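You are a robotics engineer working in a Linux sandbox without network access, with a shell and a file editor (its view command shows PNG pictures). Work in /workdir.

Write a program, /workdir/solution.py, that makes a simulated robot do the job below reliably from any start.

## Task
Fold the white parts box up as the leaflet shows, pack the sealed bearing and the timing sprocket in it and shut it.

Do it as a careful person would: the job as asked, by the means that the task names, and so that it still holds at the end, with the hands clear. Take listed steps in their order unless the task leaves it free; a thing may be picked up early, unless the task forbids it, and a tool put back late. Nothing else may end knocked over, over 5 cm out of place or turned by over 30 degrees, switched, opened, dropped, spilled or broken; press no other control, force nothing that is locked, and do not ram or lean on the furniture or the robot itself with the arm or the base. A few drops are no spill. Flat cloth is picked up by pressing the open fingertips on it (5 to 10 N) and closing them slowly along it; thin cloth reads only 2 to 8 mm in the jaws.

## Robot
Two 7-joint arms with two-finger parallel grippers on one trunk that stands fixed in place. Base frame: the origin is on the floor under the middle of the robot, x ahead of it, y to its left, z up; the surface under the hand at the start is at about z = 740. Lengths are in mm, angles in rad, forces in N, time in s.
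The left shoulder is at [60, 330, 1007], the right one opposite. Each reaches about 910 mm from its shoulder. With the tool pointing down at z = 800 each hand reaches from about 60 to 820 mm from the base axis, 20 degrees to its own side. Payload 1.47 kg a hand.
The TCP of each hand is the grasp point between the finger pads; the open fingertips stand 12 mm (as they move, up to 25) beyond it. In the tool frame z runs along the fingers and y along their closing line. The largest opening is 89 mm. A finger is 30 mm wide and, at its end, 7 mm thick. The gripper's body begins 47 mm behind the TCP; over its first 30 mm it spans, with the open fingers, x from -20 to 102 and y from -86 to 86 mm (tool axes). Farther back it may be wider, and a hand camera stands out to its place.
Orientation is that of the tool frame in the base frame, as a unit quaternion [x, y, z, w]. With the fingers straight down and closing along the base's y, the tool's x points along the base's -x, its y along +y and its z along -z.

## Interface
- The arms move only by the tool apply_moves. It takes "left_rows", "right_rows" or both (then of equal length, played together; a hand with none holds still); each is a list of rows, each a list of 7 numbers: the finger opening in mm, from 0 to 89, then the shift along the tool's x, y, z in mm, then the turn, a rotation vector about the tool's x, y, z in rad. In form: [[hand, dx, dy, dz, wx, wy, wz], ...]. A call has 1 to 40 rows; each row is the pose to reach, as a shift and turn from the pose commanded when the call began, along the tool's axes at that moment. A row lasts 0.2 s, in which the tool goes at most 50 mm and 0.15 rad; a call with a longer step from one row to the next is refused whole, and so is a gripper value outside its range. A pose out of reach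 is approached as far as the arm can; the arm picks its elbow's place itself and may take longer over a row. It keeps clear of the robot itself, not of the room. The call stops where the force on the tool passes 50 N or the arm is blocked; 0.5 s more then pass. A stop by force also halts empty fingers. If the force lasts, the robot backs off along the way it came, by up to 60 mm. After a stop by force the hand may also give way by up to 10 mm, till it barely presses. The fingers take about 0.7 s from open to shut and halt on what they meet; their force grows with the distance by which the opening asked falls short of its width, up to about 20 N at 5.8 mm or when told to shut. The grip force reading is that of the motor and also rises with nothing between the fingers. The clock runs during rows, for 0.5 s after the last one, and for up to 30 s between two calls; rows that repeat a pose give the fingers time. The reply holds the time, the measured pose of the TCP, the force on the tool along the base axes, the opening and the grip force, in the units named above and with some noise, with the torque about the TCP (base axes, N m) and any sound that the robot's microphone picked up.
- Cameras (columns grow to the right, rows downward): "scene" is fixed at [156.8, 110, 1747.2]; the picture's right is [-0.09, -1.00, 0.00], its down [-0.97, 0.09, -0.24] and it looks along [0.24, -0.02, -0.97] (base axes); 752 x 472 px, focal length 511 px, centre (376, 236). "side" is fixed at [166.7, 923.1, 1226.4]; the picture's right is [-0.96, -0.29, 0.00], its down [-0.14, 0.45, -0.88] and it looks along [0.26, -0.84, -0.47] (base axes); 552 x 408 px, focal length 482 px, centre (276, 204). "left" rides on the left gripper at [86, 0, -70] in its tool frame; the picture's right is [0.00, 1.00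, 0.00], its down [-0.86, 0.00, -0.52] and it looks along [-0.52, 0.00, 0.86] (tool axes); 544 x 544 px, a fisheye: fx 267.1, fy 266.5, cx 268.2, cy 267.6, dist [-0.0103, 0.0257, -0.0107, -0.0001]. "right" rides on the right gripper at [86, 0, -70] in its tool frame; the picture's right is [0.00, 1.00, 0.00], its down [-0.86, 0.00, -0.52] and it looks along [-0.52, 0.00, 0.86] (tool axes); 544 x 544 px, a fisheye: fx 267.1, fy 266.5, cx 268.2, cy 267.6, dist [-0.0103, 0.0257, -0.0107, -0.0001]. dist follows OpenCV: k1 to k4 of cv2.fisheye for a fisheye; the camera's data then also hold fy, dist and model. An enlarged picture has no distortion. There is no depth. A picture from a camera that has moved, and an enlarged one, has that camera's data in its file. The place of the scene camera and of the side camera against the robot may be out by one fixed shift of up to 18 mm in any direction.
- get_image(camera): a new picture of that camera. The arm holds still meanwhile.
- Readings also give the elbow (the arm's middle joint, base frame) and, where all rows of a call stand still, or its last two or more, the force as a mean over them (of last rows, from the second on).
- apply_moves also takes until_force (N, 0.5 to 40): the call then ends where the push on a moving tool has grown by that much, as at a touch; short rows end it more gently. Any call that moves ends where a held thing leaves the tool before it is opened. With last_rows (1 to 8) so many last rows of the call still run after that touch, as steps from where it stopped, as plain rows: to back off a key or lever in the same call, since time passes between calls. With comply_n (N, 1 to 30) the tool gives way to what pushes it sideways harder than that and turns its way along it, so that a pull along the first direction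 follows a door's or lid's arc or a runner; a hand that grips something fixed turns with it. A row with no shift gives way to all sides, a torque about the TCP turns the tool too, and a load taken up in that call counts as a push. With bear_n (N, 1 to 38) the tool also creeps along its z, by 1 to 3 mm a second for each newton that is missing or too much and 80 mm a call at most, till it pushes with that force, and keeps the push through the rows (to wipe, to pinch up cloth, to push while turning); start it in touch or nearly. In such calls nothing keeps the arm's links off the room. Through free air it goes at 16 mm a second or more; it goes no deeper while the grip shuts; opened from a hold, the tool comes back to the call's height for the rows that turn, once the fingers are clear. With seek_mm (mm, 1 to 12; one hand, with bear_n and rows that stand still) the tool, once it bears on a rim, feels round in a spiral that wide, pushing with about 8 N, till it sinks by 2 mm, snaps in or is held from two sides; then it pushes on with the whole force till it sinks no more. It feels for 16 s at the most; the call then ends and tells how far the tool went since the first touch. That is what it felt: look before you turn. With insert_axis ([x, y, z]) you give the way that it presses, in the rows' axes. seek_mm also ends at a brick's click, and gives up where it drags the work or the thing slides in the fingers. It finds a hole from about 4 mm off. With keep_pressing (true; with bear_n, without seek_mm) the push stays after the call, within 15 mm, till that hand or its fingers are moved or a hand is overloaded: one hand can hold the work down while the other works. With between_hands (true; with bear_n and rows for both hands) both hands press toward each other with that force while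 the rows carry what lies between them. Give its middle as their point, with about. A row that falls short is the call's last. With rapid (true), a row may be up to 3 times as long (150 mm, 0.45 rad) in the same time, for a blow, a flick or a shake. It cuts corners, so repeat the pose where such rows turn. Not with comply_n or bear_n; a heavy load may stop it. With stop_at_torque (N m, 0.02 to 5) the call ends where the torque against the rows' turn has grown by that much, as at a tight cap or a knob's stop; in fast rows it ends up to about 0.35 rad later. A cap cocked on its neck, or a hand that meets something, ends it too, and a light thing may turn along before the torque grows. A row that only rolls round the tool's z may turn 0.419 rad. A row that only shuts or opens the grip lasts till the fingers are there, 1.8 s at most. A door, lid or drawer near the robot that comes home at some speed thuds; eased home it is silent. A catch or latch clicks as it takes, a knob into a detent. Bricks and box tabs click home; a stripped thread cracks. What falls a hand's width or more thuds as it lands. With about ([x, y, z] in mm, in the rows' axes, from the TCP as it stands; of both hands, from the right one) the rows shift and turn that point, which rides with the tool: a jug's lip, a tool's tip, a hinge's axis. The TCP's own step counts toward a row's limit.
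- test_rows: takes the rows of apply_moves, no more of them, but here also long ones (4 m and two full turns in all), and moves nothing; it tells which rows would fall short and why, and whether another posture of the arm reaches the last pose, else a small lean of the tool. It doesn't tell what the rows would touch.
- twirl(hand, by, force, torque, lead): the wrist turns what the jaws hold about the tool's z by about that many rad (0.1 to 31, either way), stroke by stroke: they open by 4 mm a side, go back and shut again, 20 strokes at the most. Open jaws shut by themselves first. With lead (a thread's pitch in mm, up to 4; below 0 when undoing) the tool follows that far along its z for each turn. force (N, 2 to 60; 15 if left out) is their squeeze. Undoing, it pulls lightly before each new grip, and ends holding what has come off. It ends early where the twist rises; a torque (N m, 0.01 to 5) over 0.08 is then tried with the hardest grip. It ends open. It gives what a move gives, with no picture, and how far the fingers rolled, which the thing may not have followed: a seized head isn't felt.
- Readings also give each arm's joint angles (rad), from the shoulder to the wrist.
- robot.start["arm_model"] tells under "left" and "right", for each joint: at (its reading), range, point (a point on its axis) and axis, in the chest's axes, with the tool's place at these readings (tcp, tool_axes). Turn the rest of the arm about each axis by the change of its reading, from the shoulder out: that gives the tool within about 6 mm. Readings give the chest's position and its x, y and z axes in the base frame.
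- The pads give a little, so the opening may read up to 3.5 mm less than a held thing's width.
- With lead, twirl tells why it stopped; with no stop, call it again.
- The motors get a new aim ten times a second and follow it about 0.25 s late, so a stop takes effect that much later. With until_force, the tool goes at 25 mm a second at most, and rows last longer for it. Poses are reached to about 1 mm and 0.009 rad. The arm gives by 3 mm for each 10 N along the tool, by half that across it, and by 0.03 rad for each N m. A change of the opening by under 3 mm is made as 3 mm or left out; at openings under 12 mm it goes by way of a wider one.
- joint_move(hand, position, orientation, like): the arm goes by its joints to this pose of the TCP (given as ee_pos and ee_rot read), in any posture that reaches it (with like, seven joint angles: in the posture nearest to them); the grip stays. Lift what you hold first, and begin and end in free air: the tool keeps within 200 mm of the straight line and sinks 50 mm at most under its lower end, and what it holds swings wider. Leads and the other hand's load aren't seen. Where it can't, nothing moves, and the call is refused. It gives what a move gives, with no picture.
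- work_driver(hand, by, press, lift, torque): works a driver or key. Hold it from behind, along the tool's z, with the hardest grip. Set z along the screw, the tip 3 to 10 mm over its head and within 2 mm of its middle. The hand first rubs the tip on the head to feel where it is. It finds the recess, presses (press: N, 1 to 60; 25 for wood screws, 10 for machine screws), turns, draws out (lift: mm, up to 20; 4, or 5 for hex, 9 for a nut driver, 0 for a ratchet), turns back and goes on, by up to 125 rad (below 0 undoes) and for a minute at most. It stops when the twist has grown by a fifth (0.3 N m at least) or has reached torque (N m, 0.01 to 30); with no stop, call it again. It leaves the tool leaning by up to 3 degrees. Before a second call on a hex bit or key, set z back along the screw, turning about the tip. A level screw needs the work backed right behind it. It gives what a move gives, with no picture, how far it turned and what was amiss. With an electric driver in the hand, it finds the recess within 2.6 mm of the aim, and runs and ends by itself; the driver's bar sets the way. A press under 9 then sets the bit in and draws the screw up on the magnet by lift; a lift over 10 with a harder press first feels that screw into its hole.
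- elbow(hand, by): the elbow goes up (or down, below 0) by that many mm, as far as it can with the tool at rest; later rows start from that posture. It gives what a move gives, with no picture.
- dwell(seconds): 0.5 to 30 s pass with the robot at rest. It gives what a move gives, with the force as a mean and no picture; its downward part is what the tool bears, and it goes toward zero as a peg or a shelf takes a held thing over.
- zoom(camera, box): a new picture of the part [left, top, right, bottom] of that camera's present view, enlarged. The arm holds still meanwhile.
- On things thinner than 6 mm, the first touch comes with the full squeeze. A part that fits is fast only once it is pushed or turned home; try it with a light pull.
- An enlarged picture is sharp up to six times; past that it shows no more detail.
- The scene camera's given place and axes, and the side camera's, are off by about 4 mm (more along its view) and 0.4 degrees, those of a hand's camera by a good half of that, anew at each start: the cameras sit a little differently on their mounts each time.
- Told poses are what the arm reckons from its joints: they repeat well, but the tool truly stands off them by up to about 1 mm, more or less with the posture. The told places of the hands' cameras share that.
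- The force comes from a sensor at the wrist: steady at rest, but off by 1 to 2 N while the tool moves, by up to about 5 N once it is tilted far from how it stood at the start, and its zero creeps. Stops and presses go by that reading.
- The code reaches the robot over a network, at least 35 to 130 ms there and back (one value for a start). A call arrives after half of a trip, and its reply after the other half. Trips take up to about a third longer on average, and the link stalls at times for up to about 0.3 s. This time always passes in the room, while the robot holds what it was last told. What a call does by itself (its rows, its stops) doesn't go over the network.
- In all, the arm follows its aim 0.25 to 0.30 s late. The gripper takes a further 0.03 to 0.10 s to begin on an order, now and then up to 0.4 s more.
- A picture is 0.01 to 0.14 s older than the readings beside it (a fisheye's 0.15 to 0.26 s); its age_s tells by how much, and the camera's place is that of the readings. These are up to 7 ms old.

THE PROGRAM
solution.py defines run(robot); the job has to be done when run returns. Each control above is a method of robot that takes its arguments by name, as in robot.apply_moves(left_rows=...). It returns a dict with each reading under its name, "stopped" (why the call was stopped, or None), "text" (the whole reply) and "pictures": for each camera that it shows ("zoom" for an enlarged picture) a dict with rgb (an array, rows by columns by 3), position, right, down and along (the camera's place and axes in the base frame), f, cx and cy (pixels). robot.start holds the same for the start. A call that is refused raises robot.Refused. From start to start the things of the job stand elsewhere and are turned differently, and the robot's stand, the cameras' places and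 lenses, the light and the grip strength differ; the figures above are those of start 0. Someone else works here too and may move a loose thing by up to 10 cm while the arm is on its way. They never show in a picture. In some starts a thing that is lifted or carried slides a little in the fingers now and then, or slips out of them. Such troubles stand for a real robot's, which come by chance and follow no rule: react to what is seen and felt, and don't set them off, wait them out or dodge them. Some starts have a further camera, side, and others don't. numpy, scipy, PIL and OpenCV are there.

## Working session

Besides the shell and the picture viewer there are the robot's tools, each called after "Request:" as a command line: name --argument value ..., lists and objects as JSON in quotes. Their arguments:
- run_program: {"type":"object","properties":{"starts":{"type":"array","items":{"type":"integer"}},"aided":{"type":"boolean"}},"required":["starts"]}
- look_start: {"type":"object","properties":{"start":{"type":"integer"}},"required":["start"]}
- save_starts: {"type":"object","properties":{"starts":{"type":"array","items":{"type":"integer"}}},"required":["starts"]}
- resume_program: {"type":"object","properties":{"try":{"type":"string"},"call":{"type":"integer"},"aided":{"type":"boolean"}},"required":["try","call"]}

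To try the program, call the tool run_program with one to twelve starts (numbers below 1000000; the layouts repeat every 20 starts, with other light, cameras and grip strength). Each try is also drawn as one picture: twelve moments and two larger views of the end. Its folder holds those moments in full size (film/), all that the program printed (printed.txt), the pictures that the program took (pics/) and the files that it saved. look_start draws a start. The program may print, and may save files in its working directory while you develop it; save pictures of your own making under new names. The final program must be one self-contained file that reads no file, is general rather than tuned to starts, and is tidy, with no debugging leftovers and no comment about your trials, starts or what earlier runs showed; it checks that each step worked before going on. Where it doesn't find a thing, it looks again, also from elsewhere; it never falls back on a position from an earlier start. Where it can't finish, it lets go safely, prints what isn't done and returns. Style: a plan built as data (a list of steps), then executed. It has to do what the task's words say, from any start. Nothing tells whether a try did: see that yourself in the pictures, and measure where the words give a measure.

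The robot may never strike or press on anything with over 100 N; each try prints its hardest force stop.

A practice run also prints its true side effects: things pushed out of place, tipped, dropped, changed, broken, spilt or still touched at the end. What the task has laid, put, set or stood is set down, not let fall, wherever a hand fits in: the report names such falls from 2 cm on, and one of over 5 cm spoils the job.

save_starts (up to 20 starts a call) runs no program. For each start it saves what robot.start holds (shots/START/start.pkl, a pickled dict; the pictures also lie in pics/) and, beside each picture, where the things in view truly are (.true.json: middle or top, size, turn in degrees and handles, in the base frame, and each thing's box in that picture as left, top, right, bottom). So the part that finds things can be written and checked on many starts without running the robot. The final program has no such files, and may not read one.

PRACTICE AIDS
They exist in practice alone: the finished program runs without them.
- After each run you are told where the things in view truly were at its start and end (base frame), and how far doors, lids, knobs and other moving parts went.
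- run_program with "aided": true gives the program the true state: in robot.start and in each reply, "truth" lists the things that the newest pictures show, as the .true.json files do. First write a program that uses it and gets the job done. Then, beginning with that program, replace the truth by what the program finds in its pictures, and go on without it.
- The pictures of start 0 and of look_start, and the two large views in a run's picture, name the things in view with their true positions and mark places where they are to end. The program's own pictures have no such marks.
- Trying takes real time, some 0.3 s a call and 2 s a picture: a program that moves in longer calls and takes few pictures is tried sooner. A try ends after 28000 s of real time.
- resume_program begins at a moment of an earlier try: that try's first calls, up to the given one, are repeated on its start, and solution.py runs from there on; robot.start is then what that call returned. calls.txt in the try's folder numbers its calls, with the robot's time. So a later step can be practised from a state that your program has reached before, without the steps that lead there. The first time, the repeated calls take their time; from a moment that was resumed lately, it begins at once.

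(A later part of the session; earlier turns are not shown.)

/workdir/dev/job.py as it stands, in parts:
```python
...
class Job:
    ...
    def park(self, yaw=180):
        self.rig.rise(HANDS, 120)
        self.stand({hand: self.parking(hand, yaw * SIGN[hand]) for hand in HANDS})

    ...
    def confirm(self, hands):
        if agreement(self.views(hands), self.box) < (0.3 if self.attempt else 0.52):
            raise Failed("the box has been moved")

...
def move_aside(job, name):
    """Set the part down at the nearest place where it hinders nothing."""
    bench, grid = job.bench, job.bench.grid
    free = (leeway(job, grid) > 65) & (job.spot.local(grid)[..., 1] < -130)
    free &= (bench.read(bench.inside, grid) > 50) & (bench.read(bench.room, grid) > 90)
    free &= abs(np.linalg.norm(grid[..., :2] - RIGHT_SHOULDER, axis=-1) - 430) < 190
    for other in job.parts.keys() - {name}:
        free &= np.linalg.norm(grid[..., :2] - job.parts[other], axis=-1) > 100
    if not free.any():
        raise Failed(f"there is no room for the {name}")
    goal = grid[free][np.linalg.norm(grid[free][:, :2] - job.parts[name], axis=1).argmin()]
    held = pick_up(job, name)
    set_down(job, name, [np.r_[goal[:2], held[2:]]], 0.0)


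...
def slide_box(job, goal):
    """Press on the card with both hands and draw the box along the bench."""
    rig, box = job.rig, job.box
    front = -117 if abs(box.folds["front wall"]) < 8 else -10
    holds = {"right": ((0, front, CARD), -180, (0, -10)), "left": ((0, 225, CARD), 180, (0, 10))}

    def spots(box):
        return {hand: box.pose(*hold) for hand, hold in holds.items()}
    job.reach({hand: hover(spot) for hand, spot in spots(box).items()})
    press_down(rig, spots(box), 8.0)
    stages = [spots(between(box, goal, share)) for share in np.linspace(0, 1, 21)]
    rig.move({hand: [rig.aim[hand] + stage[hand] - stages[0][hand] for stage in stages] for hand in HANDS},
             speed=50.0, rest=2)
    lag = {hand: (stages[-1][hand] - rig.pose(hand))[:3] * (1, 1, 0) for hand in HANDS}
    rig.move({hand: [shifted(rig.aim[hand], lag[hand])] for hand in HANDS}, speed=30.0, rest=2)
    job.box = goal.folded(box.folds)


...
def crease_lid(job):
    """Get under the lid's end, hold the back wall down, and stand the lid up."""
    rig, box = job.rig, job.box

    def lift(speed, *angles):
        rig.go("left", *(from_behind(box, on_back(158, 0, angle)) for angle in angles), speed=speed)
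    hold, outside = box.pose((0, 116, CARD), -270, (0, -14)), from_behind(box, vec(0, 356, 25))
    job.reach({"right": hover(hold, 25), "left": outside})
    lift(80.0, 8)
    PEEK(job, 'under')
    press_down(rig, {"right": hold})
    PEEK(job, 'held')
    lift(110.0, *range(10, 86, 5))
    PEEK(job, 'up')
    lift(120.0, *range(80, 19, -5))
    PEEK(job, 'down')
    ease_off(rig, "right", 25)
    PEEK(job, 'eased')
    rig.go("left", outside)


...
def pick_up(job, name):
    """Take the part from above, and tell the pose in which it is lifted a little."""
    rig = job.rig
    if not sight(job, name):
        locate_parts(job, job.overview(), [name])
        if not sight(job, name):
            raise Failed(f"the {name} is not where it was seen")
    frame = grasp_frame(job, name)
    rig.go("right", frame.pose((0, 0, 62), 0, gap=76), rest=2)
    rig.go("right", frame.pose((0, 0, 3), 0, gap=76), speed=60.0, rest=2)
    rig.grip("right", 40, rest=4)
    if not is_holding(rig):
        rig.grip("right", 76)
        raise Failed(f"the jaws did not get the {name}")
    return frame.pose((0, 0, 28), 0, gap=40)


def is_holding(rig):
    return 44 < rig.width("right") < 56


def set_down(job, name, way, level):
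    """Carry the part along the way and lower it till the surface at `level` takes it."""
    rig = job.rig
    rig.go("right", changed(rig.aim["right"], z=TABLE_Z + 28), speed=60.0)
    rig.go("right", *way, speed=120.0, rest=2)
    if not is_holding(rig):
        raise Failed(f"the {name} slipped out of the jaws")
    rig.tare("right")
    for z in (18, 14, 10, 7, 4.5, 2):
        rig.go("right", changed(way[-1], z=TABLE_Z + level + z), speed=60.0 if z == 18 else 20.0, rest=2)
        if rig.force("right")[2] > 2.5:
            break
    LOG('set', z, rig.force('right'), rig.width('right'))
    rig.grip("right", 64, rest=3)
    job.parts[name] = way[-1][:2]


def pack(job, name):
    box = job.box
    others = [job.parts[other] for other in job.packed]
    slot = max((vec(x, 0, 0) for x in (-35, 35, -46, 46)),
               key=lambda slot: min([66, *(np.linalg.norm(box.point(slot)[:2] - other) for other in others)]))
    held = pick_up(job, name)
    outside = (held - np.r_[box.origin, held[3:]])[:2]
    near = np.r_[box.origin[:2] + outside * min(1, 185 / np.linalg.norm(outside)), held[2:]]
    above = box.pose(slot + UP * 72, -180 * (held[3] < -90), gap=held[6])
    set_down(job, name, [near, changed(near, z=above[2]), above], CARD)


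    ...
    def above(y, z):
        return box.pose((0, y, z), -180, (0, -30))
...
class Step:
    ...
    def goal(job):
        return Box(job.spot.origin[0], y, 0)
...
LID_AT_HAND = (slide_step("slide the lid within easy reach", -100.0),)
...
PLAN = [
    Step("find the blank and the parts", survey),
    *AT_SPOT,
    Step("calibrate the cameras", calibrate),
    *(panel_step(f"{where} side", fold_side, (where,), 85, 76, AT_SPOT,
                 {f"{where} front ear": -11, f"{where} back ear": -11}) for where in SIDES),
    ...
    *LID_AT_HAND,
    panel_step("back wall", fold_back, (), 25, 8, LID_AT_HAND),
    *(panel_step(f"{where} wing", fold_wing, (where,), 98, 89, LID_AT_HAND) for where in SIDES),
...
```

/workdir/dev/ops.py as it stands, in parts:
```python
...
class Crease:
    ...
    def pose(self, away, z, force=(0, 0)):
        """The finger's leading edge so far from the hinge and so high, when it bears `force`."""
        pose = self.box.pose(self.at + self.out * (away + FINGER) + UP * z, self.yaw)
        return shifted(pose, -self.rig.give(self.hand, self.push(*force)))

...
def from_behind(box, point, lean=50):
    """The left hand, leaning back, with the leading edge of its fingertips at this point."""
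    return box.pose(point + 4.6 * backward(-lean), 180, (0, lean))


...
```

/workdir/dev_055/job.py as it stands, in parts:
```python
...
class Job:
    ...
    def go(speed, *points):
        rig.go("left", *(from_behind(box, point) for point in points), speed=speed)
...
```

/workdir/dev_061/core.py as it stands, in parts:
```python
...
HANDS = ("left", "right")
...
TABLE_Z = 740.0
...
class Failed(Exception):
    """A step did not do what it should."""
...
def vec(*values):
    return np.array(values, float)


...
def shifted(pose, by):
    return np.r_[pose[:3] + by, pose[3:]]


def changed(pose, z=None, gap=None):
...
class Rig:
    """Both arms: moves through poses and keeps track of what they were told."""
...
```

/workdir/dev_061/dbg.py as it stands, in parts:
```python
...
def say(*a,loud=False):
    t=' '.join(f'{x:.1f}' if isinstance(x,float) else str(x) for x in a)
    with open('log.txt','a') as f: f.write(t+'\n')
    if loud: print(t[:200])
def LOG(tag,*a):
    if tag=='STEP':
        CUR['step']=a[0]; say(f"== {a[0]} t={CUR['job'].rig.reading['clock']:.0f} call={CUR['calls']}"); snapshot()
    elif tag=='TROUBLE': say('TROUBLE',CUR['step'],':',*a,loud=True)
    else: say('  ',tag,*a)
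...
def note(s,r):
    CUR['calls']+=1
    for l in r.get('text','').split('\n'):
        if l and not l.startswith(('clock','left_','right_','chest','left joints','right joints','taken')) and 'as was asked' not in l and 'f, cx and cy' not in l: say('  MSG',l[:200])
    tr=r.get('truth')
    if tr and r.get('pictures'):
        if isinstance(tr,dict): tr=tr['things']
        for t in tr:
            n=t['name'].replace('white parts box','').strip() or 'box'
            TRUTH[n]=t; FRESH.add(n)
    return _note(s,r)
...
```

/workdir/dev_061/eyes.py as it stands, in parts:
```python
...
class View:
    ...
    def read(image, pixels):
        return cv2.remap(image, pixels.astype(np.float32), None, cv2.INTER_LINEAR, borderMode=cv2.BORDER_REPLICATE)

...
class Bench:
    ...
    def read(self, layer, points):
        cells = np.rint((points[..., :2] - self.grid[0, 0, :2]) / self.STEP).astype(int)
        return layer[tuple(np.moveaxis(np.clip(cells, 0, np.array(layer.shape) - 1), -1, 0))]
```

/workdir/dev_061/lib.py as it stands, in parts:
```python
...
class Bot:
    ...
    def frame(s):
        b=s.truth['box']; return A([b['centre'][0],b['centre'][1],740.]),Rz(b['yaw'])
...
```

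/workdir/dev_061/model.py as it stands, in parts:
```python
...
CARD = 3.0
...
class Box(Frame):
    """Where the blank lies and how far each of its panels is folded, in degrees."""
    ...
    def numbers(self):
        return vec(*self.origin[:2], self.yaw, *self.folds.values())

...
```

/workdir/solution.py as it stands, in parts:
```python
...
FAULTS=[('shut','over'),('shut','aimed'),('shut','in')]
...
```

```bash
cd /workdir/dev; cat > x2.py <<'E'

_PEEK=PEEK; WATCH=[0]; _move=Rig.move
def PEEK(job,tag):
    _PEEK(job,tag)
    if FAULTS and FAULTS[0][0] in CUR['step'] and FAULTS[0][1]==tag:
        if len(FAULTS[0])>2 and FAULTS[0][2]>0: FAULTS[0]=(*FAULTS[0][:2],FAULTS[0][2]-1); return
        FAULTS.pop(0); WATCH[0]=globals().get('WATCHED',0); raise Failed('injected at '+tag)
def move(s,*a,**k):
    _move(s,*a,**k)
    if WATCH[0]>0: WATCH[0]-=1; _PEEK(CUR['job'],'watch')
Rig.move=move
E
./mk -r 061_start44 'shut the lid' PEEKS=True WATCHED=7 "FAULTS=[('shut','over'),('shut','aimed')]" x2.py
```

```text
061_start44 shut the lid call 548
```

Request:
resume_program --try "061_start44" --call 548 --aided true

```text
start 44: the program ran to its end; ended at 1097 s after 95 calls; force stops 0; side effects: none; picture: runs/063_start44/film.png
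truly, at the start (base frame, mm): white parts box middle [395.0, 109.0, 741.0], turned -4.0 degrees; sealed bearing middle [436.0, -235.0, 749.0], turned -146.0 degrees; white parts box inside top [395.0, 110.0, 743.0], turned -4.0 degrees; timing sprocket middle [522.0, -245.0, 750.0], turned 61.0 degrees; white parts box right side middle [506.0, 102.0, 741.0], turned to 0.0 degrees (shut 90.0, open 0.0); white parts box right front ear middle [499.0, -16.0, 741.0], turned to -0.0 degrees (shut 90.0, open 0.0); white parts box front wall middle [387.0, -8.0, 741.0], turned to -0.0 degrees (shut 90.0, open 0.0); white parts box right back ear middle [514.0, 218.0, 741.0], turned to 0.0 degrees (shut 90.0, open 0.0); white parts box wall top middle [386.0, -37.0, 741.0], turned to -0.0 degrees (shut 90.0, open 0.0); white parts box back wall middle [402.0, 226.0, 741.0], turned to -0.0 degrees (shut 90.0, open 0.0); white parts box inner wall middle [384.0, -66.0, 741.0], turned to 0.0 degrees (shut 90.0, open 0.0); white parts box left side middle [283.0, 116.0, 741.0], turned to -0.0 degrees (shut 90.0, open 0.0); white parts box left front ear middle [275.0, -2.0, 741.0], turned to -0.0 degrees (shut 90.0, open 0.0); white parts box left back ear middle [290.0, 232.0, 741.0], turned to 0.0 degrees (shut 90.0, open 0.0); white parts box right lid wing middle [511.0, 335.0, 741.0], turned to 0.0 degrees (shut 90.0, open 0.0); leaflet middle [789.0, 228.0, 873.0], turned -78.0 degrees
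truly, at the end (base frame, mm): white parts box middle [423.0, -93.0, 741.0], turned -2.0 degrees; sealed bearing middle [371.0, -29.0, 752.0], turned -153.0 degrees; white parts box inside top [423.0, -91.0, 743.0], turned -2.0 degrees; timing sprocket middle [474.0, -118.0, 753.0], turned -158.0 degrees; white parts box wall top middle [420.0, -181.0, 793.0], turned to 88.0 degrees (shut 90.0, open 0.0); white parts box front wall middle [420.0, -184.0, 767.0], turned to 89.4 degrees (shut 90.0, open 0.0); white parts box inner wall middle [420.0, -177.0, 768.0], turned to 91.2 degrees (shut 90.0, open 0.0); white parts box lid flap middle [420.0, -173.0, 765.0], turned to 85.3 degrees (shut 90.0, open 0.0); white parts box lid middle [424.0, -86.0, 789.0], turned to 94.5 degrees (shut 90.0, open 0.0); white parts box left side middle [337.0, -89.0, 767.0], turned to 89.7 degrees (shut 90.0, open 0.0); white parts box left lid wing middle [341.0, -85.0, 769.0], turned to 88.0 degrees (shut 90.0, open 0.0); white parts box right lid wing middle [506.0, -92.0, 769.0], turned to 88.9 degrees (shut 90.0, open 0.0); white parts box right side middle [510.0, -96.0, 767.0], turned to 89.6 degrees (shut 90.0, open 0.0); white parts box left back ear middle [369.0, -2.0, 767.0], turned to 89.5 degrees (shut 90.0, open 0.0); white parts box back wall middle [427.0, 0.0, 767.0], turned to 87.7 degrees (shut 90.0, open 0.0); white parts box right back ear middle [485.0, -7.0, 767.0], turned to 90.1 degrees (shut 90.0, open 0.0)
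truly, parts that move: white parts box right side turns from 90 (shut) to 0 (open) degrees: 0 at the start, 0 to 89.6 on the way, 89.6 at the end; white parts box right front ear turns from 90 (shut) to 0 (open) degrees: -0 at the start, -0 to 89.6 on the way, 89.6 at the end; white parts box front wall turns from 90 (shut) to 0 (open) degrees: -0 at the start, -0 to 89.5 on the way, 89.4 at the end; white parts box right back ear turns from 90 (shut) to 0 (open) degrees: 0 at the start, 0 to 90.1 on the way, 90.1 at the end; white parts box wall top turns from 90 (shut) to 0 (open) degrees: -0 at the start, -0 to 88.4 on the way, 88 at the end; white parts box back wall turns from 90 (shut) to 0 (open) degrees: -0 at the start, -0 to 90.5 on the way, 87.7 at the end; white parts box inner wall turns from 90 (shut) to 0 (open) degrees: 0 at the start, 0 to 91.2 on the way, 91.2 at the end; white parts box left side turns from 90 (shut) to 0 (open) degrees: -0 at the start, -0 to 89.7 on the way, 89.7 at the end
TROUBLE shut the lid : injected at over
TROUBLE shut the lid : injected at aimed
The box is folded, packed and shut.
```

```bash
cd /workdir; cat runs/063*/log.txt | sed 's/S-[=?][0-9]* S+[=?][0-9]* Ef.*I[=?][0-9]* B/B/' | cut -c1-200 | sed -n '/aimed/,$p' | head -16; ls runs/063*/pics | grep scene.png | tr '\n' ' '
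```

```text
   aimed | L [ 0.2 98.6 37.5] F[0.2 2.7 0. ] w0 R [  0.9 -78.9  89.8] F[-0.1 -4.5  2. ] w0 | B=86 L=77 W-=98 W+=98 P=87 [ 0.1 -0.6] 0
TROUBLE shut the lid : injected at aimed
   watch | L [ 0.2 99.1 37.5] F[ 0.2  1.2 -0.3] w0 R [  0.9 -78.5  89.8] F[-0.  -3.9  1.7] w0 | B=86 L=77 W-=98 W+=98 P=87 [0.1 0. ] 0
   watch | L [  0.5 151.9  82.9] F[-0.1 -0.4  0. ] w0 R [  0.5 -77.4  90. ] F[-0.3 -2.2  1.1] w0 | B=86 L=77 W-=98 W+=98 P=75 [-0.1  4.2] 0
   watch | L [  0.6 151.6  82.6] F[-0.  -0.3  0.1] w0 R [  0.5 -77.8  90.3] F[-0.1 -1.5  1.1] w0 | B=86 L=77 W-=98 W+=98 P=73 [-0.1  4.4] 0
   watch | L [  0.6 151.6  82.6] F[-0.  -0.3  0. ] w0 R [   1.2 -126.9  140.2] F[-0.2  0.   0.1] w0 | B=44 L=41 W-=98 W+=98 P=58 [-0.1  4.4] 0
   watch | L [  0.3 151.4  86.6] F[-0.2  0.  -0.1] w0 R [   1.7 -126.9  144.5] F[ 0.1 -0.1  0.1] w0 | B=44 L=41 W-=98 W+=98 P=58 [-0.1  4.4] 0
   watch | L [  0.8 152.  119.9] F[-0.2  0.1  0. ] w0 R [   1.6 -126.8  144.6] F[ 0.1 -0.3  0.4] w0 | B=44 L=41 W-=98 W+=98 P=58 [-0.1  4.4] 0
   watch | L [-84.2 321.3 246.3] F[ 0.2 -0.1  0.4] w0 R [ -89.2 -129.3  247.2] F[-0.  -0.1  0.6] w0 | B=44 L=41 W-=98 W+=98 P=58 [-0.1  4.4] 0
   true [451.6 -89.8   0.7] B=44 L=41 W-=98 W+=98 P=58 b[-32.7  -4.8  12. ] s[33.4 -0.6 13. ] tilt 0
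   seen [452.2 -91.1   0.8] B=43 L=43 W-=97 W+=98 P=59 agree 0.97
   parts b[-32.7  -3.3] s[34.5  1.5] ['bearing', 'sprocket']
   confirm 0.58 moved 1.4
   over | L [ 0.1 45.5 79.2] F[-0.4  0.   1.2] w0 R [ -0.4 -96.7  38.3] F[-0.  -0.5 -0.4] w0 | B=90 L=61 W-=98 W+=98 P=58 [-0.6 -0.9] 0
   flap | L [ 0.1 45.5 78.9] F[-0.3  0.1  0. ] w0 R [  0.2 -87.  103.4] F[-0.5  0.1  0.1] w0 | B=88 L=72 W-=98 W+=98 P=58 [-0.6 -0.9] 0
   aimed | L [-0.1 98.6 37.7] F[-0.4  2.8 -0.6] w0 R [  0.9 -78.   89.4] F[-0.6 -3.9  1.5] w0 | B=86 L=76 W-=98 W+=98 P=93 [-0.6 -0.9] 0
617_scene.png 619_scene.png 621_scene.png 623_scene.png 625_scene.png 627_scene.png 629_scene.png 631_scene.png 646_scene.png 649_scene.png 653_scene.png 655_scene.png 657_scene.png 659_scene.png 661_scene.png 663_scene.png 665_scene.png 667_scene.png 680_scene.png 683_scene.png 687_scene.png 689_scene.png 694_scene.png 
```

```bash
cd /workdir; cat runs/063*/log.txt | sed 's/S-[=?][0-9]* S+[=?][0-9]* Ef.*I[=?][0-9]* B/B/' | cut -c1-200 | tail -9; tail -22 runs/063*/calls.txt | tr '\n' ';'
```

```text
   flap | L [ 0.1 45.5 78.9] F[-0.3  0.1  0. ] w0 R [  0.2 -87.  103.4] F[-0.5  0.1  0.1] w0 | B=88 L=72 W-=98 W+=98 P=58 [-0.6 -0.9] 0
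   aimed | L [-0.1 98.6 37.7] F[-0.4  2.8 -0.6] w0 R [  0.9 -78.   89.4] F[-0.6 -3.9  1.5] w0 | B=86 L=76 W-=98 W+=98 P=93 [-0.6 -0.9] 0
   in | L [ 0.1 98.2 37.9] F[-0.2  2.6 -0.5] w0 R [  0.7 -83.   60.4] F[-0.8 -4.3  0.5] w0 | B=87 L=84 W-=97 W+=98 P=94 [-0.6 -0.4] 0
   pressed | L [-0.2 97.4 37.5] F[-0.1  0.  -0.1] w0 R [  0.1 -65.8  54.4] F[-0.3  0.2 -0.3] w0 | B=88 L=94 W-=88 W+=89 P=85 [-28.8  -1.2] 0
   true [423.4 -92.6  -2.2] B=88 L=94 W-=88 W+=89 P=85 b[-54.8  61.5  12. ] s[ 51.6 -23.4  13. ] tilt 0
   seen [424.1 -93.6  -2.1] B=86 L=95 W-=97 W+=98 P=86 agree 1.00
   VISION ERR [ 0.7 -1.   0.2] {'I': -4, 'W-': 9, 'W+': 9}
   parts b[-4.5 -1.4] s[62.4  6.8] ['bearing', 'sprocket']
END t= 1097.0
622 1064.2 s apply_moves;623 1066.6 s apply_moves;624 1066.7 s get_image;625 1069.1 s apply_moves;626 1070.7 s apply_moves;627 1072.5 s apply_moves;628 1072.6 s get_image;629 1074.8 s apply_moves;630 1074.9 s get_image;631 1075.9 s apply_moves;632 1077.5 s apply_moves;633 1079.7 s apply_moves;634 1088.3 s dwell;635 1088.3 s get_image;636 1090.2 s apply_moves;637 1091.8 s apply_moves;638 1092.6 s apply_moves;639 1093.6 s apply_moves;640 1095.8 s apply_moves;641 1097.0 s apply_moves;642 1097.0 s get_image;643 1097.1 s get_image;
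```

View /workdir/runs/063_start44/film.png

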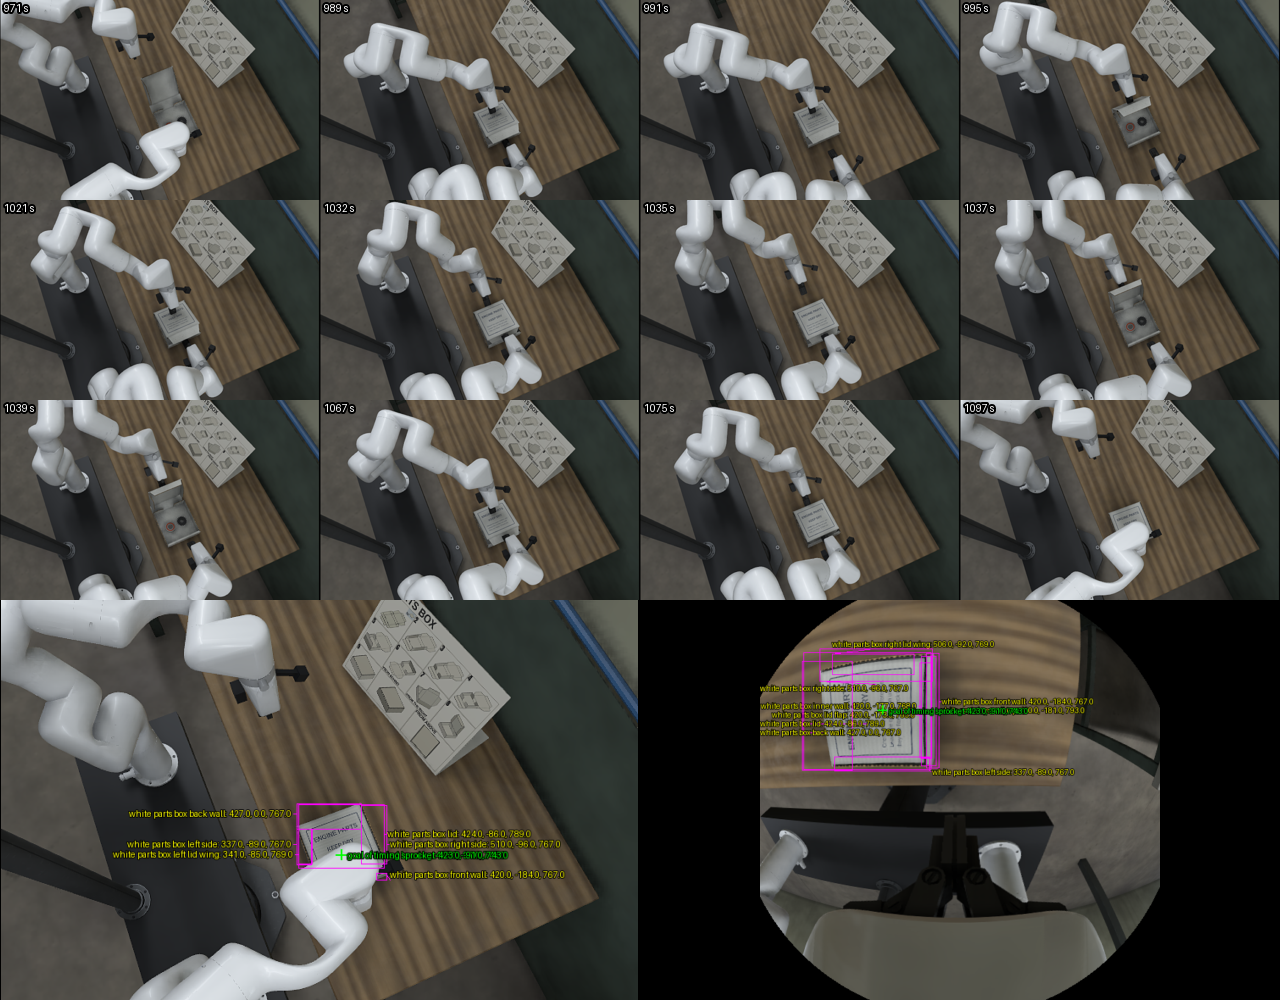

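```bash
cd /workdir; python3 - <<'E'
import glob,re,numpy as np
n=0
for f in sorted(glob.glob('runs/05[0-9]_start*/log.txt')+glob.glob('runs/06*_start*/log.txt')):
    step=''; last=None; t=open(f).read()
    if '== shut the lid' in t: n+=1
    for l in t.split('\n'):
        if l.startswith('== '): step=l[3:]
        if l.startswith('   true ['):
            v=np.array([float(x) for x in re.findall(r'-?\d+\.?\d*',l[8:l.index(']')])])
            w=[int(x) for x in re.findall(r'W[-+][=?](\d+)',l)]
            parts=dict((k,np.array([float(x) for x in p.split()])) for k,p in re.findall(r' ([bs])\[([^\]]*)\]',l))
            if last is not None and 'slide' not in step:
                d=np.linalg.norm(v[:2]-last[0][:2])
                dp=max([np.linalg.norm(parts[k]-last[1][k]) for k in parts if k in last[1]]+[0]) if 'shut' in step else 0
                if d>7 or dp>7 or ('shut' in step and min(w)<95): print(f[5:-8],step,round(d),round(dp),w)
            last=v,parts
print(n)
E
grep -n 'MSG' runs/06[23]*/log.txt | head; cat runs/063*/printed.txt; cat runs/063*/pics/689_scene.json | head -c 600
```

```text
051_start8 roll the inner wall down t=461 call=277 94 0 []
051_start8 press the tabs home t=508 call=320 128 0 []
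051_start8 press the tabs home t=508 call=320 34 0 []
051_start8 press the tabs home t=508 call=320 9 0 []
054_start12 roll the inner wall down till its tabs click t=458 call=254 16 0 []
055_start24 roll the inner wall down till its tabs click t=469 call=256 19 0 []
055_start35 fold the near front ear t=286 call=170 18 0 []
062_start44 shut the lid t=971 call=548 65 82 [93, 98]
062_start44 shut the lid t=971 call=548 1 1 [93, 97]
062_start44 shut the lid t=971 call=548 2 7 [93, 97]
063_start44 shut the lid t=971 call=548 28 70 [88, 89]
37
TROUBLE shut the lid : injected at over
TROUBLE shut the lid : injected at aimed
The box is folded, packed and shut.
{"position": [247.8, -343.4, 2065.9], "right": [0.9206, -0.3906, 0.0], "down": [-0.3698, -0.8716, -0.3219], "along": [0.1257, 0.2964, -0.9468], "f": 618.9, "cx": 376.0, "cy": 236.0, "age_s": 0.041}
```

```bash
cd /workdir/dev; cat > x3.py <<'E'

_carry=carry_out
def carry_out(job,step):
    if SHOVES and step in PLAN and SHOVES[0][0] in step.what:
        _,d=SHOVES.pop(0); old=job.box; n=old.numbers()
        say('SHOVE',d); slide_box(job,Box(*(n[:3]+d))); job.park(); job.box=old
    _carry(job,step)
E
./mk -r 061_start52 'raise the front' PEEKS=False "FAULTS=[('raise the front','over'),('roll','roll',4),('roll','above'),('crease the lid','held'),('crease the lid','up')]" "SHOVES=[('raise the front',(-60,50,12)),('far wing',(-50,60,-12)),('pack the bearing',(-70,60,15))]" x2.py x3.py
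```

```text
061_start52 raise the front wall call 222
```

Request:
resume_program --try "061_start52" --call 222 --aided true

```text
start 52: the program ran to its end; ended at 1432 s after 665 calls; force stops 1, the hardest at 57 N; side effects: pk bearing is still touched; picture: runs/064_start52/film.png
truly, at the start (base frame, mm): white parts box middle [514.0, 125.0, 741.0], turned -18.0 degrees; sealed bearing middle [635.0, -197.0, 749.0], turned -134.0 degrees; white parts box inside top [514.0, 126.0, 743.0], turned -18.0 degrees; timing sprocket middle [471.0, -218.0, 750.0], turned 19.0 degrees; white parts box left side middle [407.0, 160.0, 741.0], turned to 0.0 degrees (shut 90.0, open 0.0); white parts box left back ear middle [444.0, 271.0, 741.0], turned to 0.0 degrees (shut 90.0, open 0.0); white parts box inner wall middle [459.0, -41.0, 741.0], turned to 0.0 degrees (shut 90.0, open 0.0); white parts box back wall middle [550.0, 236.0, 741.0], turned to -0.0 degrees (shut 90.0, open 0.0); white parts box wall top middle [468.0, -14.0, 741.0], turned to -0.0 degrees (shut 90.0, open 0.0); white parts box left front ear middle [370.0, 48.0, 741.0], turned to -0.0 degrees (shut 90.0, open 0.0); white parts box front wall middle [477.0, 13.0, 741.0], turned to -0.0 degrees (shut 90.0, open 0.0); white parts box left lid wing middle [490.0, 377.0, 741.0], turned to 0.0 degrees (shut 90.0, open 0.0); white parts box lid middle [586.0, 342.0, 741.0], turned to 0.0 degrees (shut 90.0, open 0.0); white parts box right side middle [620.0, 89.0, 741.0], turned to 0.0 degrees (shut 90.0, open 0.0); white parts box right back ear middle [657.0, 200.0, 741.0], turned to 0.0 degrees (shut 90.0, open 0.0); white parts box right front ear middle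 [583.0, -22.0, 741.0], turned to -0.0 degrees (shut 90.0, open 0.0)
truly, at the end (base frame, mm): white parts box middle [452.0, -68.0, 741.0], turned 13.0 degrees; sealed bearing middle [422.0, -230.0, 993.0], turned 54.0 degrees; white parts box inside top [452.0, -67.0, 743.0], turned 13.0 degrees; timing sprocket middle [435.0, -269.0, 750.0], turned 19.0 degrees; white parts box wall top middle [471.0, -155.0, 792.0], turned to 94.1 degrees (shut 90.0, open 0.0); white parts box lid flap middle [381.0, 249.0, 771.0], turned to 58.8 degrees (shut 90.0, open 0.0); white parts box left front ear middle [415.0, -167.0, 767.0], turned to 89.6 degrees (shut 90.0, open 0.0); white parts box right lid wing middle [479.0, 175.0, 767.0], turned to 98.1 degrees (shut 90.0, open 0.0); white parts box front wall middle [472.0, -158.0, 767.0], turned to 89.5 degrees (shut 90.0, open 0.0); white parts box inner wall middle [470.0, -151.0, 767.0], turned to 85.0 degrees (shut 90.0, open 0.0); white parts box lid middle [402.0, 155.0, 747.0], turned to 3.7 degrees (shut 90.0, open 0.0); white parts box left lid wing middle [324.0, 140.0, 767.0], turned to 96.2 degrees (shut 90.0, open 0.0); white parts box right front ear middle [527.0, -142.0, 767.0], turned to 89.6 degrees (shut 90.0, open 0.0); white parts box left side middle [367.0, -87.0, 767.0], turned to 89.8 degrees (shut 90.0, open 0.0); white parts box right back ear middle [489.0, 31.0, 767.0], turned to 87.9 degrees (shut 90.0, open 0.0); white parts box back wall middle [426.0, 46.0, 742.0], turned to 0.0 degrees (shut 90.0, open 0.0)
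truly, parts that move: white parts box left side turns from 90 (shut) to 0 (open) degrees: 0 at the start, 0 to 145 on the way, 89.8 at the end; white parts box left back ear turns from 90 (shut) to 0 (open) degrees: 0 at the start, -24.5 to 171.6 on the way, 89.4 at the end; white parts box inner wall turns from 90 (shut) to 0 (open) degrees: 0 at the start, 0 to 108.2 on the way, 85 at the end; white parts box back wall turns from 90 (shut) to 0 (open) degrees: -0 at the start, -1 to 89.3 on the way, 0 at the end; white parts box wall top turns from 90 (shut) to 0 (open) degrees: -0 at the start, -0 to 97.4 on the way, 94.1 at the end; white parts box left front ear turns from 90 (shut) to 0 (open) degrees: -0 at the start, -24.5 to 168.9 on the way, 89.6 at the end; white parts box front wall turns from 90 (shut) to 0 (open) degrees: -0 at the start, -0 to 90.7 on the way, 89.5 at the end; white parts box left lid wing turns from 90 (shut) to 0 (open) degrees: 0 at the start, 0 to 169.6 on the way, 96.2 at the end
TROUBLE raise the front wall : the box has been moved
TROUBLE raise the front wall : injected at over
TROUBLE roll the inner wall down till its tabs click : injected at roll
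TROUBLE roll the inner wall down till its tabs click : injected at above
TROUBLE fold the far wing : the box has been moved
TROUBLE fold the far wing : the box has been moved
TROUBLE fold the far wing : the box has been moved
TROUBLE fold the far wing : the box has been moved
TROUBLE crease the lid : injected at held
TROUBLE crease the lid : injected at up
TROUBLE pack the bearing : a move was cut short (stopped in row 6 (right hand): the force on the tool passed its limit at 57 N (the readings are from after the stop); the commanded pose is now the mea
TROUBLE pack the bearing : the box cannot be made out
TROUBLE pack the bearing : the box cannot be made out
Could not pack the bearing: the box cannot be made out.
Not done: pack the bearing; pack the sprocket; shut the lid
```

```bash
cd /workdir; cat runs/064*/log.txt | grep '^==\|SHOVE\|TROUBLE\|confirm\|  true\|  seen \[\|LOST\|MSG\|FAIL' | sed 's/S-[=?][0-9]* S+[=?][0-9]* Ef.*Eb+[=?][0-9]* //; s/ b\[.*//' | cut -c1-130
```

```text
== raise the front wall t=392 call=222
SHOVE (-60, 50, 12)
   confirm 0.87 moved 1.0
   confirm 0.02 moved 70.3
TROUBLE raise the front wall : the box has been moved
   true [456.7  63.    7.3]
   seen [456.8  62.4   7.4] T=1 W+=1 agree 0.91
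   confirm 0.88 moved 0.6
   true [505.8   5.6   1.1]
   seen [505.8   4.9   1.3] F=1 T=1 W+=1 agree 0.95
   confirm 0.99 moved 0.7
TROUBLE raise the front wall : injected at over
   true [503.8   7.9   1.1] F=48 T=40 I=1
   seen [503.6   7.3   1.2] F=48 T=34 I=8 W+=1 agree 0.90
== roll the inner wall down till its tabs click t=522 call=309
   confirm 0.87 moved 0.7
TROUBLE roll the inner wall down till its tabs click : injected at roll
   true [502.8   8.9   1.1] F=51 T=45 I=7
   seen [502.6   7.7   1.3] F=51 T=37 I=18 W+=1 agree 0.90
   confirm 0.87 moved 1.1
  MSG stopped in row 4 (right hand): the held thing left the tool; the commanded pose is now the measured one
  FAIL right [  0.5 -77.5  22.4] [ 504.8  -69.7  762.4 -178.6    0.1  -15.4   29.2] [0.3 0.4 0.8] [ 1.   0.5 -0.6  2.1  0.8  0.7 -
TROUBLE roll the inner wall down till its tabs click : injected at above
   true [505.3   8.4   1.1] F=90 T=80 I=99
   seen [505.2   7.5   1.1] F=89 T=84 I=85 W+=1 agree 0.96
   confirm 0.87 moved 0.9
  MSG heard: click, click
   true [504.6   9.1   1.1] F=89 T=90 I=89
   seen [504.2   8.1   1.3] F=89 T=84 I=85 W+=1 agree 0.96
== slide the lid within easy reach t=724 call=434
   confirm 0.92 moved 1.1
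   true [514.2 -88.9   0.7] F=89 T=90 I=89
   seen [514.4 -90.    0.5] F=89 T=84 I=85 W+=1 agree 0.96
== fold the back wall t=751 call=453
   confirm 0.98 moved 1.2
   true [514.6 -89.4   0.4] F=89 T=90 I=89 B?25 L=-2
   seen [515.  -90.7   0.4] F=89 T=84 I=85 B=24 W+=1 agree 0.96
== fold the near wing t=824 call=493
   confirm 0.84 moved 1.4
   true [513.8 -89.1   0. ] F=89 T=90 I=89 B?24 L=-1 W-=96
   seen [513.9 -90.6  -0.1] F=89 T=84 I=85 B=23 L=-2 W-=97 W+=1 agree 0.98
== fold the far wing t=901 call=535
SHOVE (-50, 60, -12)
   confirm 0.85 moved 1.5
   confirm 0.04 moved 63.2
TROUBLE fold the far wing : the box has been moved
   true [479. -38.  -8.] F=89 T=90 I=89 W-=96 W+?98 P=1
   seen [480.3 -39.3  -9.6] F=89 T=84 I=85 B=20 L=-4 W-=100 W+=87 agree 0.74
   confirm 0.46 moved 1.8
TROUBLE fold the far wing : the box has been moved
   true [479. -38.  -8.] F=89 T=90 I=89 W-=96 W+?87 P=1
   seen [480.2 -38.4  -9.2] F=89 T=84 I=85 B=18 L=-5 W-=100 W+=86 agree 0.78
   confirm 0.49 moved 1.3
   true [503.7 -92.4  -1.1] F=89 T=90 I=89 B?18 W-=96 P=1
   seen [504.4 -93.8  -2.1] F=89 T=84 I=85 B=17 L=-6 W-=101 W+=86 agree 0.79
   confirm 0.27 moved 1.6
TROUBLE fold the far wing : the box has been moved
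   true [503.7 -92.4  -1.1] F=89 T=90 I=89 B?17 W-=96 P=1
   seen [504.3 -93.8  -1.5] F=89 T=84 I=85 B=15 L=-8 W-=102 agree 0.82
   confirm 0.28 moved 1.6
TROUBLE fold the far wing : the box has been moved
   true [503.7 -92.4  -1.1] F=89 T=90 I=89 B?15 W-=96 P=1
   seen [503.6 -93.5  -1.1] F=89 T=84 I=85 B=10 L=-11 W-=101 agree 0.93
   confirm 0.66 moved 1.1
   true [503.7 -92.4  -0.4] F=89 T=90 I=89 B?10 W-=96 W+=98 P=1
   seen [503.6 -93.1  -0.4] F=89 T=84 I=85 B=9 L=-10 W-=100 W+=99 agree 0.94
== fold the flap t=1117 call=679
   confirm 0.83 moved 0.7
   true [504.2 -94.1   0. ] F=89 T=90 I=89 B?9 W-=96 W+=98 P=59
   seen [504.7 -95.3  -0. ] F=89 T=84 I=85 B=9 L=-10 W-=100 W+=99 P=58 agree 0.94
== crease the lid t=1182 call=713
   confirm 0.69 moved 1.2
TROUBLE crease the lid : injected at held
   true [ 504.5 -122.1    0. ] F=89 T=90 I=89 B?25 L=-1 W-=96 W+=98 P=59
   seen [ 504.5 -123.1   -0.1] F=88 T=84 I=85 B=7 L=-5 W-=98 W+=98 P=58 agree 0.95
   confirm 0.88 moved 1.0
   true [ 510.8 -100.1    0. ] F=89 T=90 I=89 B?7 W-=96 W+=98 P=59
   seen [ 510.7 -101.     0.2] F=89 T=84 I=85 B=5 L=-6 W-=98 W+=99 P=58 agree 0.94
   confirm 0.70 moved 1.0
TROUBLE crease the lid : injected at up
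   true [ 510.6 -127.6    0.4] F=89 T=90 I=89 B?25 L=5 W-=96 W+=98 P=59
   seen [ 511.  -128.8    0.4] F=88 T=84 I=85 B=7 L=1 W-=98 W+=98 P=58 agree 0.96
   confirm 0.86 moved 1.3
   true [ 511.5 -100.9    0. ] F=89 T=90 I=89 B?7 L=2 W-=96 W+=98 P=59
   seen [ 511.7 -101.6    0.1] F=89 T=84 I=85 B=4 L=-1 W-=98 W+=99 P=58 agree 0.94
   confirm 0.62 moved 0.9
   true [ 511.2 -122.9    0. ] F=89 T=90 I=89 B?25 L=29 W-=96 W+=98 P=59
   seen [ 511.2 -123.8    0.1] F=88 T=84 I=85 B=5 L=25 W-=98 W+=99 P=59 agree 0.97
== pack the bearing t=1330 call=814
SHOVE (-70, 60, 15)
   confirm 0.86 moved 0.9
  MSG stops so far: 1, the hardest at 57 N
  MSG stopped in row 6 (right hand): the force on the tool passed its limit at 57 N (the readings are from after the stop); the co
  FAIL right [-30.    2.1  51.5] [ 481.2 -121.7  791.5   -0.9   -1.     2.    40. ] [-1.2 -0.1  4. ] [ 0.7  0.2 -0.2  2.2  0.   0.
TROUBLE pack the bearing : a move was cut short (stopped in row 6 (right hand): the force on the tool passed its limit at 57 N (th
  MSG stops so far: 1, the hardest at 57 N
  MSG stops so far: 1, the hardest at 57 N
  MSG stops so far: 1, the hardest at 57 N
  MSG stops so far: 1, the hardest at 57 N
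  MSG stops so far: 1, the hardest at 57 N
  MSG stops so far: 1, the hardest at 57 N
  MSG stops so far: 1, the hardest at 57 N
   true [451.8 -68.2  12.7] F=90 T=94 I=85 L=4 W-=96 W+=98 P=59
   LOST
  MSG stops so far: 1, the hardest at 57 N
  MSG stops so far: 1, the hardest at 57 N
  MSG stops so far: 1, the hardest at 57 N
  MSG stops so far: 1, the hardest at 57 N
  MSG stops so far: 1, the hardest at 57 N
  MSG stops so far: 1, the hardest at 57 N
   true [451.7 -68.2  12.7] F=90 T=94 I=85 B?5 L=4 W-=96 W+=98 P=59
   LOST
  MSG stops so far: 1, the hardest at 57 N
  MSG stops so far: 1, the hardest at 57 N
  MSG stops so far: 1, the hardest at 57 N
  MSG stops so far: 1, the hardest at 57 N
TROUBLE pack the bearing : the box cannot be made out
  MSG stops so far: 1, the hardest at 57 N
  MSG stops so far: 1, the hardest at 57 N
  MSG stops so far: 1, the hardest at 57 N
  MSG stops so far: 1, the hardest at 57 N
   true [451.8 -68.2  12.7] F=90 T=94 I=85 L=4 W-=96 W+=98 P=59
   LOST
  MSG stops so far: 1, the hardest at 57 N
  MSG stops so far: 1, the hardest at 57 N
  MSG stops so far: 1, the hardest at 57 N
  MSG stops so far: 1, the hardest at 57 N
  MSG stops so far: 1, the hardest at 57 N
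  MSG stops so far: 1, the hardest at 57 N
  MSG stops so far: 1, the hardest at 57 N
  MSG stops so far: 1, the hardest at 57 N
   true [451.7 -68.2  12.7] F=90 T=94 I=85 B?5 L=4 W-=96 W+=98 P=59
   LOST
  MSG stops so far: 1, the hardest at 57 N
  MSG stops so far: 1, the hardest at 57 N
  MSG stops so far: 1, the hardest at 57 N
  MSG stops so far: 1, the hardest at 57 N
TROUBLE pack the bearing : the box cannot be made out
```

```bash
cd /workdir/dev; python3 - <<'E'
s=open('job.py').read()
def rep(a,b):
    global s
    assert s.count(a)==1,(a,s.count(a)); s=s.replace(a,b)
rep('''    """Press on the card with both hands and draw the box along the bench."""''','''    """Press on the card where it lies flat and draw the box along the bench."""''')
rep('''    holds = {"right": ((0, front, CARD), -180, (0, -10)), "left": ((0, 225, CARD), 180, (0, 10))}
''','''    holds = {"right": ((0, front, CARD), -180, (0, -10))}
    if box.folds["back wall"] < 8:
        holds["left"] = (0, 225, CARD), 180, (0, 10)
''')
rep('''for stage in stages] for hand in HANDS},''','''for stage in stages] for hand in holds},''')
rep('''(1, 1, 0) for hand in HANDS}
    rig.move({hand: [shifted(rig.aim[hand], lag[hand])] for hand in HANDS}''','''(1, 1, 0) for hand in holds}
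    rig.move({hand: [shifted(rig.aim[hand], lag[hand])] for hand in holds}''')
rep('''from_behind(box, vec(0, 356, 25))''','''from_behind(box, vec(0, 356, 13))''')
rep('''    lift(80.0, 8)
''','''    lift(80.0, 5)
''')
rep('fold_back, (), 25, 8, LID_AT_HAND)','fold_back, (), 25, 9, LID_AT_HAND)')
rep('''    set_down(job, name, [np.r_[goal[:2], held[2:]]], 0.0)''','''    carry(job, name, [held, np.r_[goal[:2], held[2:]]], 0.0)''')
rep('''    rig.go("right", frame.pose((0, 0, 3), 0, gap=76), speed=60.0, rest=2)
''','''    rig.go("right", frame.pose((0, 0, 3), 0, gap=76), speed=60.0, rest=2)
    job.confirm(["left"])
''')
rep('''    """Take the part from above, and tell the pose in which it is lifted a little."""''','''    """Grip the part from above, and tell the pose in which it would be lifted a little."""''')
rep('''    """Carry the part along the way and lower it till the surface at `level` takes it."""
    rig = job.rig
    rig.go("right", changed(rig.aim["right"], z=TABLE_Z + 28), speed=60.0)
    rig.go("right", *way, speed=120.0, rest=2)
''','''    """Lift the part to the way's first pose, follow the way, and lower it till the surface at `level` takes it."""
    rig = job.rig
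    rig.go("right", way[0], speed=60.0)
    rig.go("right", *way[1:], speed=120.0, rest=2)
''')
rep('''def pack(job, name):''','''def carry(job, name, way, level):
    """Set the part down at the way's end or, if that fails with the part still held, back where it was."""
    try:
        set_down(job, name, way, level)
    except Failed:
        if is_holding(job.rig):
            set_down(job, name, [changed(pose, z=TABLE_Z + 90) for pose in (job.rig.aim["right"], way[0])], 0.0)
        raise


def pack(job, name):''')
rep('''    set_down(job, name, [near, changed(near, z=above[2]), above], CARD)''','''    carry(job, name, [held, near, changed(near, z=above[2]), above], CARD)''')
rep('''    LOG('set', z,''','''    PEEK(job, 'low')
    LOG('set', z,''')
open('job.py','w').write(s)
d=open('dbg.py').read()
d=d.replace("'chest',","'chest','stops so far',")
open('dbg.py','w').write(d)
E
./mk -r 061_start52 'far wing' PEEKS=False "FAULTS=[('crease the lid','held'),('crease the lid','up'),('pack the sprocket','low')]" "SHOVES=[('far wing',(-50,60,-12)),('pack the bearing',(-70,60,15))]" x2.py x3.py
```

```text
061_start52 fold the far wing call 403
```

Request:
resume_program --try "061_start52" --call 403 --aided true

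```text
start 52: the program ran to its end; ended at 1230 s after 329 calls; force stops 0; side effects: none; picture: runs/065_start52/film.png
truly, at the start (base frame, mm): white parts box middle [514.0, 125.0, 741.0], turned -18.0 degrees; sealed bearing middle [635.0, -197.0, 749.0], turned -134.0 degrees; white parts box inside top [514.0, 126.0, 743.0], turned -18.0 degrees; timing sprocket middle [471.0, -218.0, 750.0], turned 19.0 degrees; white parts box left side middle [407.0, 160.0, 741.0], turned to 0.0 degrees (shut 90.0, open 0.0); white parts box left back ear middle [444.0, 271.0, 741.0], turned to 0.0 degrees (shut 90.0, open 0.0); white parts box inner wall middle [459.0, -41.0, 741.0], turned to 0.0 degrees (shut 90.0, open 0.0); white parts box back wall middle [550.0, 236.0, 741.0], turned to -0.0 degrees (shut 90.0, open 0.0); white parts box wall top middle [468.0, -14.0, 741.0], turned to -0.0 degrees (shut 90.0, open 0.0); white parts box left front ear middle [370.0, 48.0, 741.0], turned to -0.0 degrees (shut 90.0, open 0.0); white parts box front wall middle [477.0, 13.0, 741.0], turned to -0.0 degrees (shut 90.0, open 0.0); white parts box left lid wing middle [490.0, 377.0, 741.0], turned to 0.0 degrees (shut 90.0, open 0.0); white parts box lid middle [586.0, 342.0, 741.0], turned to 0.0 degrees (shut 90.0, open 0.0); white parts box right side middle [620.0, 89.0, 741.0], turned to 0.0 degrees (shut 90.0, open 0.0); white parts box right back ear middle [657.0, 200.0, 741.0], turned to 0.0 degrees (shut 90.0, open 0.0); white parts box right front ear middle [583.0, -22.0, 741.0], turned to -0.0 degrees (shut 90.0, open 0.0)
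truly, at the end (base frame, mm): white parts box middle [449.0, -36.0, 741.0], turned 1.0 degrees; sealed bearing middle [416.0, -38.0, 752.0], turned -126.0 degrees; white parts box inside top [449.0, -35.0, 743.0], turned 1.0 degrees; timing sprocket middle [483.0, -38.0, 753.0], turned 31.0 degrees; white parts box wall top middle [450.0, -125.0, 793.0], turned to 89.0 degrees (shut 90.0, open 0.0); white parts box front wall middle [450.0, -128.0, 767.0], turned to 89.4 degrees (shut 90.0, open 0.0); white parts box lid flap middle [450.0, -117.0, 769.0], turned to 86.5 degrees (shut 90.0, open 0.0); white parts box inner wall middle [450.0, -121.0, 767.0], turned to 90.2 degrees (shut 90.0, open 0.0); white parts box left front ear middle [393.0, -126.0, 767.0], turned to 89.6 degrees (shut 90.0, open 0.0); white parts box lid middle [449.0, -29.0, 791.0], turned to 93.2 degrees (shut 90.0, open 0.0); white parts box right front ear middle [508.0, -124.0, 767.0], turned to 89.6 degrees (shut 90.0, open 0.0); white parts box left lid wing middle [369.0, -34.0, 771.0], turned to 96.9 degrees (shut 90.0, open 0.0); white parts box left side middle [362.0, -38.0, 767.0], turned to 89.4 degrees (shut 90.0, open 0.0); white parts box right lid wing middle [528.0, -31.0, 771.0], turned to 97.8 degrees (shut 90.0, open 0.0); white parts box right side middle [536.0, -35.0, 767.0], turned to 89.4 degrees (shut 90.0, open 0.0); white parts box left back ear middle [389.0, 51.0, 767.0], turned to 89.5 degrees (shut 90.0, open 0.0)
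truly, parts that move: white parts box left side turns from 90 (shut) to 0 (open) degrees: 0 at the start, 0 to 90.5 on the way, 89.4 at the end; white parts box left back ear turns from 90 (shut) to 0 (open) degrees: 0 at the start, 0 to 90 on the way, 89.5 at the end; white parts box inner wall turns from 90 (shut) to 0 (open) degrees: 0 at the start, 0 to 109.8 on the way, 90.2 at the end; white parts box back wall turns from 90 (shut) to 0 (open) degrees: -0 at the start, -0 to 90.1 on the way, 87.6 at the end; white parts box wall top turns from 90 (shut) to 0 (open) degrees: -0 at the start, -0 to 98.2 on the way, 89 at the end; white parts box left front ear turns from 90 (shut) to 0 (open) degrees: -0 at the start, -0 to 98.1 on the way, 89.6 at the end; white parts box front wall turns from 90 (shut) to 0 (open) degrees: -0 at the start, -0 to 90.7 on the way, 89.4 at the end; white parts box left lid wing turns from 90 (shut) to 0 (open) degrees: 0 at the start, 0 to 170.6 on the way, 96.9 at the end
TROUBLE fold the far wing : the box has been moved
TROUBLE crease the lid : injected at held
TROUBLE crease the lid : injected at up
TROUBLE pack the bearing : the box has been moved
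TROUBLE pack the sprocket : injected at low
The box is folded, packed and shut.
```

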